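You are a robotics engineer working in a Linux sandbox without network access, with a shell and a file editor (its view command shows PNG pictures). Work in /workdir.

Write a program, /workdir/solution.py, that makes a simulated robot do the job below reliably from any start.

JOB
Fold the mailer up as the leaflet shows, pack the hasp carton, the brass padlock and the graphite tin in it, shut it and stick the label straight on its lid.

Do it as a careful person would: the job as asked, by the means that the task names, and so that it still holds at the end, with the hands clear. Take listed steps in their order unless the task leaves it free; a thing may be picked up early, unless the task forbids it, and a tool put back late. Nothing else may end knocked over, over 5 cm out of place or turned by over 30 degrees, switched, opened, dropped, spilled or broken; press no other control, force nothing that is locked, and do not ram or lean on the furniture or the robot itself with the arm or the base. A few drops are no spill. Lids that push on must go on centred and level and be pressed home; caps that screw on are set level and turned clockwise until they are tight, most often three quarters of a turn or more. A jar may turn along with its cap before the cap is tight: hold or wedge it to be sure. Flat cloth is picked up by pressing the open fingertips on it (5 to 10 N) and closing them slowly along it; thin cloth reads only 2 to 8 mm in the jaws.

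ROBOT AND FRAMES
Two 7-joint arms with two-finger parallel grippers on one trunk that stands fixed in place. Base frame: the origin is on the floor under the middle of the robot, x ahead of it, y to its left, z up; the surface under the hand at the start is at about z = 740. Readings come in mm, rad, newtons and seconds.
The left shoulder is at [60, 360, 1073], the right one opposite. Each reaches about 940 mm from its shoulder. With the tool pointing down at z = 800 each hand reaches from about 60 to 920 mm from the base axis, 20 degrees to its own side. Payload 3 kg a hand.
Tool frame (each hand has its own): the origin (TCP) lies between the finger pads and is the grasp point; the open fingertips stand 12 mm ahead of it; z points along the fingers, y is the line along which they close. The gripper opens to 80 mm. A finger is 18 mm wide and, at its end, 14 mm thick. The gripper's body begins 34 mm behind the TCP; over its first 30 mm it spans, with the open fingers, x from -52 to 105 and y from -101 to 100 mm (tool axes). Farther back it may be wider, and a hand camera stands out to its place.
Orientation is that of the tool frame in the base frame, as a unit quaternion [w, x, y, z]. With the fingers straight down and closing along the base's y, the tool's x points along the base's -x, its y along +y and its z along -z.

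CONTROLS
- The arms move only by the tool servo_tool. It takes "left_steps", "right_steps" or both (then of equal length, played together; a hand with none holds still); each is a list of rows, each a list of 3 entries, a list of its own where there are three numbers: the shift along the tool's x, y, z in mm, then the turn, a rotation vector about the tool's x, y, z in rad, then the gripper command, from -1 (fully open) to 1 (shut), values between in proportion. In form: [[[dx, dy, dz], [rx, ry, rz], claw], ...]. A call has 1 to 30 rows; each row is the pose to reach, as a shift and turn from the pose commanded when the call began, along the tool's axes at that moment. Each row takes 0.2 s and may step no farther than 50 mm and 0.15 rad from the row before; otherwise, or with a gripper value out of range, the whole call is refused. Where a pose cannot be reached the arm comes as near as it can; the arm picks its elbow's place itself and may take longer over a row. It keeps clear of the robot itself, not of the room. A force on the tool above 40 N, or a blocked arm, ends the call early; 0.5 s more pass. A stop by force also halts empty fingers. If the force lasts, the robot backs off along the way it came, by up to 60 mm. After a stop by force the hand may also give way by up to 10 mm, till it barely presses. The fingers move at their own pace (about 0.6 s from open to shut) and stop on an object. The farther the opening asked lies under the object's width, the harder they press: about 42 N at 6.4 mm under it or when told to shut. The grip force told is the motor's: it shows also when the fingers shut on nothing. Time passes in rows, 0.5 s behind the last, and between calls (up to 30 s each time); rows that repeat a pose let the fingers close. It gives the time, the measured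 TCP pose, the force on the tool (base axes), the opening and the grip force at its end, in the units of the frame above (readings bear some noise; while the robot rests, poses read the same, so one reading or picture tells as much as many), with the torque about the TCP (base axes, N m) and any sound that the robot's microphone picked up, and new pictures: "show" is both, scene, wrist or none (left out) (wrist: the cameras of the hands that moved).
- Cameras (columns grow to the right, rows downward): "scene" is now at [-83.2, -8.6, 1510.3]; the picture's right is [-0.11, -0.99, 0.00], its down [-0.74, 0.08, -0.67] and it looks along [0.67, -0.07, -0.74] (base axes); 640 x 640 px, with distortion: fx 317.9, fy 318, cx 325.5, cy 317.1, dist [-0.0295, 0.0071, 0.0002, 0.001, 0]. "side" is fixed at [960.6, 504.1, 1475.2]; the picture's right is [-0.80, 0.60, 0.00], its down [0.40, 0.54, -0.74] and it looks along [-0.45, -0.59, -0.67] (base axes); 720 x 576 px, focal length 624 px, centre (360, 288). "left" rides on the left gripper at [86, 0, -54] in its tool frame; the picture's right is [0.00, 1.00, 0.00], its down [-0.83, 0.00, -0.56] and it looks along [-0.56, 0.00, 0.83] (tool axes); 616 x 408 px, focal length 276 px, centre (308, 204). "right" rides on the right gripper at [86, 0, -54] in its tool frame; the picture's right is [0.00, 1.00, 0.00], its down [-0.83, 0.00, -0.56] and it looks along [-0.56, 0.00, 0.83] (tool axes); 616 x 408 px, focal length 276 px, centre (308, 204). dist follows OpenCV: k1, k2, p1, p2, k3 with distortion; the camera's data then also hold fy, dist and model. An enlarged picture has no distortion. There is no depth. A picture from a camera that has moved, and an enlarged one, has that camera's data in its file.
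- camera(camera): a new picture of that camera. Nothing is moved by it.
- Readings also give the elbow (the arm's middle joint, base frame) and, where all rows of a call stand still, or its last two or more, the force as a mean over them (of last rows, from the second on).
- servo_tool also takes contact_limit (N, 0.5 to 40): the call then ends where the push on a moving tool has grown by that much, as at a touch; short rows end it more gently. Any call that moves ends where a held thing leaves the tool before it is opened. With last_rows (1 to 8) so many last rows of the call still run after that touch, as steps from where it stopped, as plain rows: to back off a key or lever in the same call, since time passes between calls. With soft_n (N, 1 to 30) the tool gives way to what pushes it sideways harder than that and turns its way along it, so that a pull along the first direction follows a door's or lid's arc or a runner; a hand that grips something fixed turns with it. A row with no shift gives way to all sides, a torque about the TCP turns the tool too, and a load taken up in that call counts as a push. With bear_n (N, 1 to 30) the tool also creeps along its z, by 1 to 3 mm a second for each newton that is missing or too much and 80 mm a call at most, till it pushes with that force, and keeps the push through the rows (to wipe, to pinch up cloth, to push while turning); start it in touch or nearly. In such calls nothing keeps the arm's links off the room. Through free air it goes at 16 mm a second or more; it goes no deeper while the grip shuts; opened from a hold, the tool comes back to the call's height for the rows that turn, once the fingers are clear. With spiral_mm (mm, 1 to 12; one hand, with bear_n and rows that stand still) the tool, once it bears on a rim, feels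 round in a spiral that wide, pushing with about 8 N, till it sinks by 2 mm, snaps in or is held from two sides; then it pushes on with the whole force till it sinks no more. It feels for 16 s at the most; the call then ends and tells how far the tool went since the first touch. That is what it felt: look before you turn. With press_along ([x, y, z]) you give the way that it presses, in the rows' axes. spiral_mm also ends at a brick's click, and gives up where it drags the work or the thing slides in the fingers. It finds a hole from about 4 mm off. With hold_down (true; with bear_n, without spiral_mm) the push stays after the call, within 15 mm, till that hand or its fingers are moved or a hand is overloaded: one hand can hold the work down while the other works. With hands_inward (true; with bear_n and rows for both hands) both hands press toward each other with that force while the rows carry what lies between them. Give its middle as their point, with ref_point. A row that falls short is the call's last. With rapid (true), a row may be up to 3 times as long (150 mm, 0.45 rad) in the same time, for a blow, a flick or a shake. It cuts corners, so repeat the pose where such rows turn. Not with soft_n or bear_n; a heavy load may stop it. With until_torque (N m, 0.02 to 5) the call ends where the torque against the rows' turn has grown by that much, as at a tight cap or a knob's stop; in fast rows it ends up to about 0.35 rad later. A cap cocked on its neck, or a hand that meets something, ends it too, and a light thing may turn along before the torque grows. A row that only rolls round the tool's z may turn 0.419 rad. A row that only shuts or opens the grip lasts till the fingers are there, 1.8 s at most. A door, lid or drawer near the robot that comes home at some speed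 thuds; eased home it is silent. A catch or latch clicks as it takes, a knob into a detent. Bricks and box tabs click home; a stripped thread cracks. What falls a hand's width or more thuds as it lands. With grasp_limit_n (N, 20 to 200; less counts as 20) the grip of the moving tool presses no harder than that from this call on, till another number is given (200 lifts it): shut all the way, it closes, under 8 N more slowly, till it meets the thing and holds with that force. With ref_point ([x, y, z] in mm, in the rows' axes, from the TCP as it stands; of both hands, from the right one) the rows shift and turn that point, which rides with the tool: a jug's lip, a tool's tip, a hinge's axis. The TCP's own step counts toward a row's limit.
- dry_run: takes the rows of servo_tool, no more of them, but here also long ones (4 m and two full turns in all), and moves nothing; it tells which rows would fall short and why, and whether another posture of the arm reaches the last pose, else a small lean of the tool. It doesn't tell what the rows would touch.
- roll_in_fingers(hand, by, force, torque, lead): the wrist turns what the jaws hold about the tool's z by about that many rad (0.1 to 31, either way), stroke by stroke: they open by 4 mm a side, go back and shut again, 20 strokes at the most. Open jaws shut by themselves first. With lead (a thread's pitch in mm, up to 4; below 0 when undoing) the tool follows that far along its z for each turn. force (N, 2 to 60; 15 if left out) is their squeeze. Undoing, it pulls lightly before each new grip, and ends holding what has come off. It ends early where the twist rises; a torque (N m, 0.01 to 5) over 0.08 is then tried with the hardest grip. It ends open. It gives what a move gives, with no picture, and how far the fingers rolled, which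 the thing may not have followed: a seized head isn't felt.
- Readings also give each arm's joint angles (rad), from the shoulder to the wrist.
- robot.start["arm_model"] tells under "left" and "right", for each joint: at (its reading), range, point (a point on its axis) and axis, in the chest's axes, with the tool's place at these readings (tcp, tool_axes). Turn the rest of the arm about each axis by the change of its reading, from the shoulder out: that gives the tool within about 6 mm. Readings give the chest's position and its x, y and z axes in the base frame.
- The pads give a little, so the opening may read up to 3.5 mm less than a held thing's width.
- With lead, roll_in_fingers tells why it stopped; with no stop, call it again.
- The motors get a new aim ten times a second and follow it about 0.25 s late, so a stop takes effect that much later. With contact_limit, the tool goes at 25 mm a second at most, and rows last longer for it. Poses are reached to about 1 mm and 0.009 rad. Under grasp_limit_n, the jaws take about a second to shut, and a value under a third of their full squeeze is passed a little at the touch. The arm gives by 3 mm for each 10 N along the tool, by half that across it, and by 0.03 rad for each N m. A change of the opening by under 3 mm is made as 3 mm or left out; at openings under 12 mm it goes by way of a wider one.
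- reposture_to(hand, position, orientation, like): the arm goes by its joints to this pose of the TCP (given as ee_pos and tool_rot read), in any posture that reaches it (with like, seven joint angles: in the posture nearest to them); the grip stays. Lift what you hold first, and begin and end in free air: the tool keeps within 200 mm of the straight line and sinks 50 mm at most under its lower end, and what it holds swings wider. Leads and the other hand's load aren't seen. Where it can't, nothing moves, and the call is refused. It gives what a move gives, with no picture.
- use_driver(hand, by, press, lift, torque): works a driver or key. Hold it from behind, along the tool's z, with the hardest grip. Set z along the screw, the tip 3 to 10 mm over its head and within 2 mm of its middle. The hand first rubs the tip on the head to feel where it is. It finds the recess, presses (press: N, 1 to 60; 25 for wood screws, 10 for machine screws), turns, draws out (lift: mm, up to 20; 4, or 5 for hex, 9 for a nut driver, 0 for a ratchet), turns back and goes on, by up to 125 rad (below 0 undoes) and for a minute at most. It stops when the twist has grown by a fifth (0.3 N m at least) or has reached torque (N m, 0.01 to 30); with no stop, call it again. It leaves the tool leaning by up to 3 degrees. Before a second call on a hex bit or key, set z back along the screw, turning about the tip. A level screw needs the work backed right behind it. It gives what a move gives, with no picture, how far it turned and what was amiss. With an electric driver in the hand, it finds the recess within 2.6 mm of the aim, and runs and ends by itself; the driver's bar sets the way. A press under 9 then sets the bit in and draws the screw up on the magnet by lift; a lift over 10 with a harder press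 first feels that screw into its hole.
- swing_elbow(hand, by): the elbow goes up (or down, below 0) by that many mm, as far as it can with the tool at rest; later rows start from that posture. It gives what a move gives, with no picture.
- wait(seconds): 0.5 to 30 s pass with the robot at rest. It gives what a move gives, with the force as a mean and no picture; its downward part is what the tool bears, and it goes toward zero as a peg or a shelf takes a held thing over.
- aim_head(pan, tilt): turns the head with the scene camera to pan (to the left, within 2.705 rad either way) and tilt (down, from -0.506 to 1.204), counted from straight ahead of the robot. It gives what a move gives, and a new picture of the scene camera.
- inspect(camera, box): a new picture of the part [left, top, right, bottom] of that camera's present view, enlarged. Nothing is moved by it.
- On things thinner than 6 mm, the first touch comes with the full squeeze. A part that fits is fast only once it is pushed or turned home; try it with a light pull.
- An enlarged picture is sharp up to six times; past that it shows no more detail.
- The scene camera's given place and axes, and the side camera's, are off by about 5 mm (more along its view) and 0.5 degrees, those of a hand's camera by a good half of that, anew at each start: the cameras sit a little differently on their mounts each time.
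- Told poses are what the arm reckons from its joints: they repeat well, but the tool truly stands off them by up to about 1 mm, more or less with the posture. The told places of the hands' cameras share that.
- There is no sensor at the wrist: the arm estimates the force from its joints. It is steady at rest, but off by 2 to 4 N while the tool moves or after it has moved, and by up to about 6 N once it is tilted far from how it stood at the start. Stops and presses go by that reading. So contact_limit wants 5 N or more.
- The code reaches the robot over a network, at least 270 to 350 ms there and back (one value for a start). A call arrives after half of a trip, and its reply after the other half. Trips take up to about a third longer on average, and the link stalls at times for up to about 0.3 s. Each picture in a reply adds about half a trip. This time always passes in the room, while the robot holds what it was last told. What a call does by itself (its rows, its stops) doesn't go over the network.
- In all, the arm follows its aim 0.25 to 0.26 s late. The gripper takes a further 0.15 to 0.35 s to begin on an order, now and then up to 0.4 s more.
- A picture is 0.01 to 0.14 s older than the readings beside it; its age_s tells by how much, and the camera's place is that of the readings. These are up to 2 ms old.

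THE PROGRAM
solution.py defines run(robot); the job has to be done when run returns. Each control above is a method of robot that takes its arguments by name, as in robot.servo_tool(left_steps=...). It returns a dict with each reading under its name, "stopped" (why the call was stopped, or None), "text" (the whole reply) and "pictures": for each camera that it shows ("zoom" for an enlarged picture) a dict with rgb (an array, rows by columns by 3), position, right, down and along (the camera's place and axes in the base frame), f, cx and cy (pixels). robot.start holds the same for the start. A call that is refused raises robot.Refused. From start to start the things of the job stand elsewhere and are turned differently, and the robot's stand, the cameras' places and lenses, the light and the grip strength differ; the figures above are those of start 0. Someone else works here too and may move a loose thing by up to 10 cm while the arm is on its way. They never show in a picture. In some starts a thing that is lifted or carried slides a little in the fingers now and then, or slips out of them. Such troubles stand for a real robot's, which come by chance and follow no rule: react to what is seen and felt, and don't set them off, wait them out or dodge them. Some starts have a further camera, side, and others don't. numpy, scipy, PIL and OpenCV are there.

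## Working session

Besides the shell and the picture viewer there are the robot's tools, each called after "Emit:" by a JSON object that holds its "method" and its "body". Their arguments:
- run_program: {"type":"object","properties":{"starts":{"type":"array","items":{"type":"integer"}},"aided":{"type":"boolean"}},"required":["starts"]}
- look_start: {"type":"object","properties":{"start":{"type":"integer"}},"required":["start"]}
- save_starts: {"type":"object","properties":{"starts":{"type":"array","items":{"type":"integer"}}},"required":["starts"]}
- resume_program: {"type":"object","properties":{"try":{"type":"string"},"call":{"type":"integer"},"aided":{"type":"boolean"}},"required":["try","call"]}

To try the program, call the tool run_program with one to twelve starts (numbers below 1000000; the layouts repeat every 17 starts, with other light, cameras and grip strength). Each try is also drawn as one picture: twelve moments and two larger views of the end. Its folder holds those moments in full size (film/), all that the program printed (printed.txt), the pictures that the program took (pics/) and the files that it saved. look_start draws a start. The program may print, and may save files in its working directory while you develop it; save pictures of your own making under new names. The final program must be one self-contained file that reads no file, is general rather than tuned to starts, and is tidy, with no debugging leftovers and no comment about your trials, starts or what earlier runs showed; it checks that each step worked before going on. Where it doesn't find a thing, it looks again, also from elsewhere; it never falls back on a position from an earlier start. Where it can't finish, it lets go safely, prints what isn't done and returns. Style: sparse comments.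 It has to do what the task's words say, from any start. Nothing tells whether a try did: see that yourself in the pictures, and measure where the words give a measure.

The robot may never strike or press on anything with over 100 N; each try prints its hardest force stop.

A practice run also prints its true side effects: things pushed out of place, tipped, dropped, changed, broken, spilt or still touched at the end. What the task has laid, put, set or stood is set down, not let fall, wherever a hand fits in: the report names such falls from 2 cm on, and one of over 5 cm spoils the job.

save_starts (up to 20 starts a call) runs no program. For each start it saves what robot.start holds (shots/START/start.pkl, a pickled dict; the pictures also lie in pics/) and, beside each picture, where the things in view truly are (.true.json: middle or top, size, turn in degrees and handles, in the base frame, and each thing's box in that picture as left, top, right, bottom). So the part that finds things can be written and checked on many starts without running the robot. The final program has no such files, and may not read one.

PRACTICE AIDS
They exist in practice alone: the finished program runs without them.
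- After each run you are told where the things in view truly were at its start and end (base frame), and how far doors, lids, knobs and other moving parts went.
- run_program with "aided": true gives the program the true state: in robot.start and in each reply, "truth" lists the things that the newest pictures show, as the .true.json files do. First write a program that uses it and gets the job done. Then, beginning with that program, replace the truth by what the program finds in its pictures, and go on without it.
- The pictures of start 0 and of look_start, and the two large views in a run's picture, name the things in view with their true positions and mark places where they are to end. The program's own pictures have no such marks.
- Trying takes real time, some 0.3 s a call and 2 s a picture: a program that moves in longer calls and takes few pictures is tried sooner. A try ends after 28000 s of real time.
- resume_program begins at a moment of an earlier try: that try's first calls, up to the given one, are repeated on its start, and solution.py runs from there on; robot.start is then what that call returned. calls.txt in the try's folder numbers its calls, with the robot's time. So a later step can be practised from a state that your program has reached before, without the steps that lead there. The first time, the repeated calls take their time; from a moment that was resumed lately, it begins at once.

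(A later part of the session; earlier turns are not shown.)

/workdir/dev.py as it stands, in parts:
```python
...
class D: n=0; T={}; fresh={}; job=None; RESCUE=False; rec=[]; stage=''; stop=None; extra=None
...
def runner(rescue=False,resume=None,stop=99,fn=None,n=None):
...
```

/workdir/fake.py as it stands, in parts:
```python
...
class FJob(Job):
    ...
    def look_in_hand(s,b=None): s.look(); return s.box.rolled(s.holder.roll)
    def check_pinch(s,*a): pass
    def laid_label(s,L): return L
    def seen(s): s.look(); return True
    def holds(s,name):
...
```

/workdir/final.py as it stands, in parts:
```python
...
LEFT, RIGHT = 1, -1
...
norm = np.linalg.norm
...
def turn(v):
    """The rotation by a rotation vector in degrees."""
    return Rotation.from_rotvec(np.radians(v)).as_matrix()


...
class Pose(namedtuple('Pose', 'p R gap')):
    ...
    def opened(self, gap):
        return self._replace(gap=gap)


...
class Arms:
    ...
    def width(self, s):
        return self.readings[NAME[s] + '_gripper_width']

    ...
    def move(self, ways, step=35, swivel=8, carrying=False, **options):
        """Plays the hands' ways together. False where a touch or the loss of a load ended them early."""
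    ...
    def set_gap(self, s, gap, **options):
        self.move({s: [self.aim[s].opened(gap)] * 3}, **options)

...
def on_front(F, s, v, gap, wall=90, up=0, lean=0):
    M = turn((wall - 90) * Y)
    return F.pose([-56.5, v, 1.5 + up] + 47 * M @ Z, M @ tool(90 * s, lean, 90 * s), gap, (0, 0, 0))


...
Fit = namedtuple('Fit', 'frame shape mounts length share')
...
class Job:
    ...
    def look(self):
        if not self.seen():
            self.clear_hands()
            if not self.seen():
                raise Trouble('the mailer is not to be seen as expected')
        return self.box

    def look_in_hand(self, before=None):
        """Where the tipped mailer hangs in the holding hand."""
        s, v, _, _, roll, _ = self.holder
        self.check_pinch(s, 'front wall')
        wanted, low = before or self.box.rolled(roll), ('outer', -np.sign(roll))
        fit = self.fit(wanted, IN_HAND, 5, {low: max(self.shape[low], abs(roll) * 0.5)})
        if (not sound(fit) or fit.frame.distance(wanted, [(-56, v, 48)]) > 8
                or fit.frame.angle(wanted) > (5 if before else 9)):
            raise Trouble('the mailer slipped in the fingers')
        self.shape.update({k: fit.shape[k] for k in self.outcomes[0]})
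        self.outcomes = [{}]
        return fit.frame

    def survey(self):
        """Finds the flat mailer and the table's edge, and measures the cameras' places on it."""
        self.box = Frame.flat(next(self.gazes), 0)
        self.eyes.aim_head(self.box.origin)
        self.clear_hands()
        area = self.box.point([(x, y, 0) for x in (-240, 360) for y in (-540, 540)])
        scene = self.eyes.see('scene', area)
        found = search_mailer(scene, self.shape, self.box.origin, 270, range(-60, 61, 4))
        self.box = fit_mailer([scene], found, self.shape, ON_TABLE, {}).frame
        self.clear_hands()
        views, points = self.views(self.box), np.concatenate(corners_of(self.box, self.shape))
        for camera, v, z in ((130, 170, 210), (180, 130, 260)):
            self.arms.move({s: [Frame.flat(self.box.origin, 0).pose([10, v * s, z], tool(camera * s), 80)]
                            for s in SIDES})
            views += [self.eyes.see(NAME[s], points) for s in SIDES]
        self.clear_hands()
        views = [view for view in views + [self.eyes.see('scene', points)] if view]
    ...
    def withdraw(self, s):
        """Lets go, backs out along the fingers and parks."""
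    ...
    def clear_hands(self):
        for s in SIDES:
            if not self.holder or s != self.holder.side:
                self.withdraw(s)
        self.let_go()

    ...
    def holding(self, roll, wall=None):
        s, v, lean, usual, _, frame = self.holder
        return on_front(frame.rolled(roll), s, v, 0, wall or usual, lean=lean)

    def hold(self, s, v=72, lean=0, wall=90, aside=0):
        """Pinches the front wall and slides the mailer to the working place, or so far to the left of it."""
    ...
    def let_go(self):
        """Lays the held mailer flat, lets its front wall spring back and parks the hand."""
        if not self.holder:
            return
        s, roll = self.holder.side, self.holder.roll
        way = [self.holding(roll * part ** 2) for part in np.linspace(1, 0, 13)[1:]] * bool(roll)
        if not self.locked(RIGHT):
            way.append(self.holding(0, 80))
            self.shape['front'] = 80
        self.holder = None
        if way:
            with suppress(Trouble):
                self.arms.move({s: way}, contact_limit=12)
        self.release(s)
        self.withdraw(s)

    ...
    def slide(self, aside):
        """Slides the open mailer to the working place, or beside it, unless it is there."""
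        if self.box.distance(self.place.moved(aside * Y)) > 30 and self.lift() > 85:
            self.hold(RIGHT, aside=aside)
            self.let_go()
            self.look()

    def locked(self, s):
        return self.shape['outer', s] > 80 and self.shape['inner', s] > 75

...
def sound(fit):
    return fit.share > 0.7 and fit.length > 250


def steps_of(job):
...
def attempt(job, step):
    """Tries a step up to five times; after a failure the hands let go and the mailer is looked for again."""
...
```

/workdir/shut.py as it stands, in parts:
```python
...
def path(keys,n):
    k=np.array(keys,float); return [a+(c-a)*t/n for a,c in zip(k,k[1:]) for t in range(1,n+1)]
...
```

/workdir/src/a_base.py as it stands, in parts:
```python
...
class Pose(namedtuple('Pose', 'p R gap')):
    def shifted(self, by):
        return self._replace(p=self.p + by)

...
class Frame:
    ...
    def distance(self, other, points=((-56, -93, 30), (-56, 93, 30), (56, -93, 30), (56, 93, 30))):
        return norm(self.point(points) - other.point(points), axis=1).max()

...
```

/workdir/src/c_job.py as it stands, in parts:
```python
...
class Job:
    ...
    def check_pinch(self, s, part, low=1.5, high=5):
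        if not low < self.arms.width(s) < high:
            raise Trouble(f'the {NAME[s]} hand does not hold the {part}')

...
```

Emit:
{"method": "run_program", "body": {"starts": [304,305,312], "aided": true}}

```text
start 304: the program ran to its end; ended at 1541 s after 762 calls; force stops 3, the hardest at 40 N; side effects: none; picture: runs/091_start304/film.png
truly, at the start (base frame, mm): mailer middle [500.0, -25.0, 741.0], turned -100.0 degrees; hasp carton middle [569.0, 250.0, 757.0], turned 79.0 degrees; mailer inside top [504.0, -26.0, 743.0], turned -100.0 degrees; brass padlock middle [637.0, 233.0, 757.0], turned 160.0 degrees; graphite tin middle [499.0, 267.0, 757.0], turned 76.0 degrees; label middle [470.0, -381.0, 816.0], turned -125.0 degrees; order board middle [569.0, 250.0, 744.0], turned 76.0 degrees; mailer right lid wing middle [649.0, -157.0, 741.0], turned to 0.0 degrees (shut 90.0, open 0.0); mailer right back ear middle [562.0, -153.0, 741.0], turned to 0.0 degrees (shut 90.0, open 0.0); mailer left inner wall middle [534.0, 159.0, 741.0], turned to 0.0 degrees (shut 90.0, open 0.0); mailer left wall top middle [528.0, 127.0, 741.0], turned to 0.0 degrees (shut 90.0, open 0.0); mailer right inner wall middle [466.0, -208.0, 741.0], turned to 0.0 degrees (shut 90.0, open 0.0); mailer right wall top middle [472.0, -177.0, 741.0], turned to 0.0 degrees (shut 90.0, open 0.0); mailer right outer wall middle [478.0, -145.0, 741.0], turned to -0.0 degrees (shut 90.0, open 0.0); label feeder middle [518.0, -414.0, 777.0], turned -125.0 degrees; mailer lid middle [667.0, -56.0, 741.0], turned to -0.0 degrees (shut 90.0, open 0.0)
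truly, at the end (base frame, mm): mailer middle [493.0, -72.0, 741.0], turned -90.0 degrees; hasp carton middle [569.0, 250.0, 757.0], turned 79.0 degrees; mailer inside top [497.0, -72.0, 743.0], turned -90.0 degrees; brass padlock middle [637.0, 233.0, 757.0], turned 160.0 degrees; graphite tin middle [499.0, 267.0, 757.0], turned 76.0 degrees; label middle [470.0, -381.0, 816.0], turned -125.0 degrees; label feeder middle [518.0, -414.0, 777.0], turned -125.0 degrees; order board middle [569.0, 250.0, 744.0], turned 76.0 degrees; mailer right lid wing middle [608.0, -176.0, 837.0], turned to 0.2 degrees (shut 90.0, open 0.0); mailer right inner wall middle [493.0, -258.0, 750.0], turned to 1.3 degrees (shut 90.0, open 0.0); mailer left lid wing middle [609.0, 31.0, 837.0], turned to 0.7 degrees (shut 90.0, open 0.0); mailer left inner wall middle [494.0, 114.0, 748.0], turned to 0.8 degrees (shut 90.0, open 0.0); mailer right wall top middle [493.0, -227.0, 743.0], turned to 11.3 degrees (shut 90.0, open 0.0); mailer left wall top middle [494.0, 83.0, 742.0], turned to 10.3 degrees (shut 90.0, open 0.0); mailer left front ear middle [432.0, 43.0, 769.0], turned to -0.9 degrees (shut 90.0, open 0.0); mailer right front ear middle [431.0, -186.0, 769.0], turned to -1.1 degrees (shut 90.0, open 0.0)
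truly, parts that move: mailer right lid wing turns from 90 (shut) to 0 (open) degrees: 0 at the start, 0 to 0.3 on the way, 0.2 at the end; mailer right back ear turns from 90 (shut) to 0 (open) degrees: 0 at the start, -0.9 to 1.6 on the way, 1.3 at the end; mailer left inner wall turns from 90 (shut) to 0 (open) degrees: 0 at the start, 0 to 7.2 on the way, 0.8 at the end; mailer left wall top turns from 90 (shut) to 0 (open) degrees: 0 at the start, 0 to 24.4 on the way, 10.3 at the end; mailer right inner wall turns from 90 (shut) to 0 (open) degrees: 0 at the start, 0 to 4 on the way, 1.3 at the end; mailer right wall top turns from 90 (shut) to 0 (open) degrees: 0 at the start, 0 to 24.6 on the way, 11.3 at the end; mailer right outer wall turns from 90 (shut) to 0 (open) degrees: -0 at the start, -0 to 2.5 on the way, 0.5 at the end; mailer lid turns from 90 (shut) to 0 (open) degrees: -0 at the start, -37.7 to 0.4 on the way, -18.6 at the end

start 305: the program ran to its end; ended at 1402 s after 680 calls; force stops 0; side effects: none; picture: runs/091_start305/film.png
truly, at the start (base frame, mm): mailer middle [541.0, -78.0, 741.0], turned -81.0 degrees; hasp carton middle [680.0, 253.0, 757.0], turned -69.0 degrees; mailer inside top [545.0, -78.0, 743.0], turned -81.0 degrees; brass padlock middle [613.0, 232.0, 757.0], turned 12.0 degrees; graphite tin middle [749.0, 275.0, 757.0], turned -72.0 degrees; label middle [675.0, -374.0, 816.0], turned -122.0 degrees; mailer right front ear middle [475.0, -204.0, 741.0], turned to -0.0 degrees (shut 90.0, open 0.0); mailer right outer wall middle [559.0, -199.0, 741.0], turned to -0.0 degrees (shut 90.0, open 0.0); mailer right wall top middle [564.0, -231.0, 741.0], turned to 0.0 degrees (shut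 90.0, open 0.0); mailer right inner wall middle [569.0, -263.0, 741.0], turned to 0.0 degrees (shut 90.0, open 0.0); order board middle [680.0, 253.0, 744.0], turned -72.0 degrees; mailer front wall middle [456.0, -91.0, 741.0], turned to 0.0 degrees (shut 90.0, open 0.0); mailer right back ear middle [641.0, -179.0, 741.0], turned to 0.0 degrees (shut 90.0, open 0.0); mailer left inner wall middle [513.0, 106.0, 741.0], turned to 0.0 degrees (shut 90.0, open 0.0); mailer back wall middle [625.0, -65.0, 741.0], turned to -0.0 degrees (shut 90.0, open 0.0); mailer left wall top middle [518.0, 75.0, 741.0], turned to 0.0 degrees (shut 90.0, open 0.0)
truly, at the end (base frame, mm): mailer middle [528.0, -87.0, 741.0], turned -90.0 degrees; hasp carton middle [680.0, 253.0, 757.0], turned -69.0 degrees; mailer inside top [532.0, -87.0, 743.0], turned -90.0 degrees; brass padlock middle [613.0, 232.0, 757.0], turned 12.0 degrees; graphite tin middle [749.0, 275.0, 757.0], turned -72.0 degrees; label middle [675.0, -374.0, 816.0], turned -122.0 degrees; mailer right lid wing middle [641.0, -191.0, 838.0], turned to 0.3 degrees (shut 90.0, open 0.0); mailer right inner wall middle [527.0, -273.0, 750.0], turned to 1.2 degrees (shut 90.0, open 0.0); mailer left lid wing middle [642.0, 16.0, 839.0], turned to 0.7 degrees (shut 90.0, open 0.0); mailer left inner wall middle [529.0, 99.0, 748.0], turned to 0.8 degrees (shut 90.0, open 0.0); label feeder middle [725.0, -405.0, 777.0], turned -122.0 degrees; order board middle [680.0, 253.0, 744.0], turned -72.0 degrees; mailer right wall top middle [527.0, -242.0, 743.0], turned to 11.2 degrees (shut 90.0, open 0.0); mailer left wall top middle [528.0, 68.0, 742.0], turned to 9.5 degrees (shut 90.0, open 0.0); mailer right front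 ear middle [465.0, -201.0, 769.0], turned to -1.0 degrees (shut 90.0, open 0.0); mailer left front ear middle [466.0, 28.0, 769.0], turned to -0.9 degrees (shut 90.0, open 0.0)
truly, parts that move: mailer right front ear turns from 90 (shut) to 0 (open) degrees: -0 at the start, -3.3 to -0 on the way, -1 at the end; mailer right outer wall turns from 90 (shut) to 0 (open) degrees: -0 at the start, -0 to 2.5 on the way, 0.5 at the end; mailer right wall top turns from 90 (shut) to 0 (open) degrees: 0 at the start, 0 to 24.7 on the way, 11.2 at the end; mailer right inner wall turns from 90 (shut) to 0 (open) degrees: 0 at the start, 0 to 4.2 on the way, 1.2 at the end; mailer front wall turns from 90 (shut) to 0 (open) degrees: 0 at the start, 0 to 136.2 on the way, 78.9 at the end; mailer right back ear turns from 90 (shut) to 0 (open) degrees: 0 at the start, -1.2 to 1.6 on the way, 1.4 at the end; mailer left inner wall turns from 90 (shut) to 0 (open) degrees: 0 at the start, 0 to 8.4 on the way, 0.8 at the end; mailer back wall turns from 90 (shut) to 0 (open) degrees: -0 at the start, -0.5 to 138 on the way, 68.3 at the end

start 312: the program ran to its end; ended at 1217 s after 589 calls; force stops 1, the hardest at 40 N; side effects: none; picture: runs/091_start312/film.png
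truly, at the start (base frame, mm): mailer middle [514.0, -155.0, 741.0], turned -68.0 degrees; hasp carton middle [624.0, 150.0, 757.0], turned -93.0 degrees; mailer inside top [517.0, -153.0, 743.0], turned -68.0 degrees; brass padlock middle [555.0, 159.0, 757.0], turned -12.0 degrees; graphite tin middle [696.0, 142.0, 757.0], turned -96.0 degrees; label middle [523.0, -520.0, 816.0], turned -101.0 degrees; order board middle [624.0, 150.0, 744.0], turned -96.0 degrees; mailer left inner wall middle [445.0, 18.0, 741.0], turned to 0.0 degrees (shut 90.0, open 0.0); mailer right front ear middle [478.0, -293.0, 741.0], turned to -0.0 degrees (shut 90.0, open 0.0); mailer left back ear middle [549.0, -17.0, 741.0], turned to 0.0 degrees (shut 90.0, open 0.0); mailer left wall top middle [456.0, -11.0, 741.0], turned to 0.0 degrees (shut 90.0, open 0.0); mailer right outer wall middle [559.0, -269.0, 741.0], turned to -0.0 degrees (shut 90.0, open 0.0); mailer right wall top middle [571.0, -299.0, 741.0], turned to 0.0 degrees (shut 90.0, open 0.0); mailer left lid wing middle [634.0, 4.0, 741.0], turned to 0.0 degrees (shut 90.0, open 0.0); mailer left outer wall middle [468.0, -41.0, 741.0], turned to -0.0 degrees (shut 90.0, open 0.0); mailer right inner wall middle [583.0, -328.0, 741.0], turned to 0.0 degrees (shut 90.0, open 0.0)
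truly, at the end (base frame, mm): mailer middle [482.0, -155.0, 741.0], turned -90.0 degrees; hasp carton middle [624.0, 150.0, 757.0], turned -93.0 degrees; mailer inside top [486.0, -155.0, 743.0], turned -90.0 degrees; brass padlock middle [555.0, 159.0, 757.0], turned -12.0 degrees; graphite tin middle [696.0, 142.0, 757.0], turned -96.0 degrees; label middle [523.0, -520.0, 816.0], turned -101.0 degrees; label feeder middle [580.0, -531.0, 777.0], turned -101.0 degrees; mailer right inner wall middle [483.0, -341.0, 750.0], turned to 1.3 degrees (shut 90.0, open 0.0); mailer right lid wing middle [594.0, -258.0, 840.0], turned to 0.3 degrees (shut 90.0, open 0.0); mailer left lid wing middle [593.0, -51.0, 840.0], turned to 1.0 degrees (shut 90.0, open 0.0); mailer left inner wall middle [481.0, 31.0, 747.0], turned to 0.8 degrees (shut 90.0, open 0.0); order board middle [624.0, 150.0, 744.0], turned -96.0 degrees; mailer right wall top middle [483.0, -310.0, 743.0], turned to 11.3 degrees (shut 90.0, open 0.0); mailer left wall top middle [481.0, 0.0, 742.0], turned to 8.0 degrees (shut 90.0, open 0.0); mailer right front ear middle [420.0, -270.0, 769.0], turned to -1.4 degrees (shut 90.0, open 0.0); mailer left front ear middle [419.0, -40.0, 769.0], turned to -0.7 degrees (shut 90.0, open 0.0)
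truly, parts that move: mailer left inner wall turns from 90 (shut) to 0 (open) degrees: 0 at the start, 0 to 6.7 on the way, 0.8 at the end; mailer right front ear turns from 90 (shut) to 0 (open) degrees: -0 at the start, -3.5 to -0 on the way, -1.4 at the end; mailer left back ear turns from 90 (shut) to 0 (open) degrees: 0 at the start, -3.1 to 1.6 on the way, 1.4 at the end; mailer left wall top turns from 90 (shut) to 0 (open) degrees: 0 at the start, 0 to 22.2 on the way, 8 at the end; mailer right outer wall turns from 90 (shut) to 0 (open) degrees: -0 at the start, -0 to 2.5 on the way, 0.7 at the end; mailer right wall top turns from 90 (shut) to 0 (open) degrees: 0 at the start, 0 to 24.8 on the way, 11.3 at the end; mailer left lid wing turns from 90 (shut) to 0 (open) degrees: 0 at the start, 0 to 3.3 on the way, 1 at the end; mailer left outer wall turns from 90 (shut) to 0 (open) degrees: -0 at the start, -0 to 2.5 on the way, 0.7 at the end
```

```bash
cd /workdir; for n in 304 305 312; do echo "# $n"; grep 'REL\|TROUBLE\|CRASH' runs/091_start$n/log.txt | sed -E 's/REL //; s/ stops 0//' | sort | cut -c1-90; grep NOCLING runs/091_start$n/log.txt | sort | uniq -c | tr '\n' ';'; done
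```

```text
# 304
fast 1 w 2.9 2.3 o 9 fast:8
fast 1 w 2.9 2.3 o 9 fast:8
fast 1 w 2.9 2.3 o 9 fast:8
fast 2 w 2.9 2.3 o -10 fast:-18 fast:-11
peel 1 w 2.9 2.3 o -9 peel:-9
peel 1 w 2.9 2.3 o 9 peel:7
peel 1 w 2.9 2.3 o 9 peel:8
peel 1 w 2.9 2.3 o 9 peel:8
repinch 1 w 2.9 2.3 o -10 repinch:-1
repinch 1 w 2.9 2.3 o -9 repinch:-1
repinch 1 w 2.9 2.3 o 9 repinch:-0
repinch 1 w 2.9 2.3 o 9 repinch:2
repinch 1 w 2.9 2.3 o 9 repinch:4
saw 1 w 2.9 2.3 o -10 saw:-9
saw 1 w 2.9 2.3 o -9 saw:-9
saw 1 w 2.9 2.3 o 9 saw:7
saw 1 w 2.9 2.3 o 9 saw:8
saw 1 w 2.9 2.3 o 9 saw:9
slow 1 w 2.9 2.3 o 8 slow:9
slow 1 w 2.9 2.3 o 9 slow:9
slow 2 w 2.9 2.3 o -10 slow:-17 slow:-10
slow 2 w 2.9 2.3 o -9 slow:-17 slow:-10
slow 2 w 2.9 2.3 o 9 slow:16 slow:9
twist 1 w 2.9 2.3 o -10 twist:-9
twist 1 w 2.9 2.3 o 9 twist:8
twist 1 w 2.9 2.3 o 9 twist:8
twist 1 w 2.9 2.3 o 9 twist:9
     13 NOCLING 2.9 2.3;      3 NOCLING 2.9 2.6;      7 NOCLING 2.9 2.9;# 305
fast 1 w 2.6 2.4 o 9 fast:8
fast 1 w 2.6 2.4 o 9 fast:9
fast 1 w 2.6 2.4 o 9 fast:9
peel 1 w 2.6 2.4 o 9 peel:6
peel 1 w 2.6 2.4 o 9 peel:8
repinch 1 w 2.6 2.4 o 9 repinch:5
repinch 1 w 2.6 2.4 o 9 repinch:5
repinch 1 w 2.9 2.4 o -9 repinch:0
saw 1 w 2.6 2.4 o 10 saw:9
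saw 1 w 2.6 2.4 o 9 saw:10
slow 1 w 2.6 2.4 o 9 slow:9
slow 1 w 2.6 2.4 o 9 slow:9
slow 1 w 2.9 2.4 o -8 slow:-9
twist 1 w 2.6 2.4 o 9 twist:9
twist 1 w 2.6 2.4 o 9 twist:9
      7 NOCLING 2.6 2.4;      2 NOCLING 2.6 2.6;      1 NOCLING 2.6 2.9;      6 NOCLING 2.9 2.4;      8 NOCLING 2.9 2.9;# 312
fast 1 w 2.6 2.6 o -7 fast:-7
peel 1 w 2.6 2.6 o -9 peel:-9
repinch 1 w 2.6 2.6 o -8 repinch:-0
saw 1 w 2.6 2.6 o -8 saw:-9
slow 1 w 2.6 2.6 o -8 slow:-8
twist 1 w 2.6 2.6 o -10 twist:-7
twist 1 w 2.6 2.6 o -7 twist:-8
      5 NOCLING 2.6 2.6;      8 NOCLING 2.6 2.9;
```

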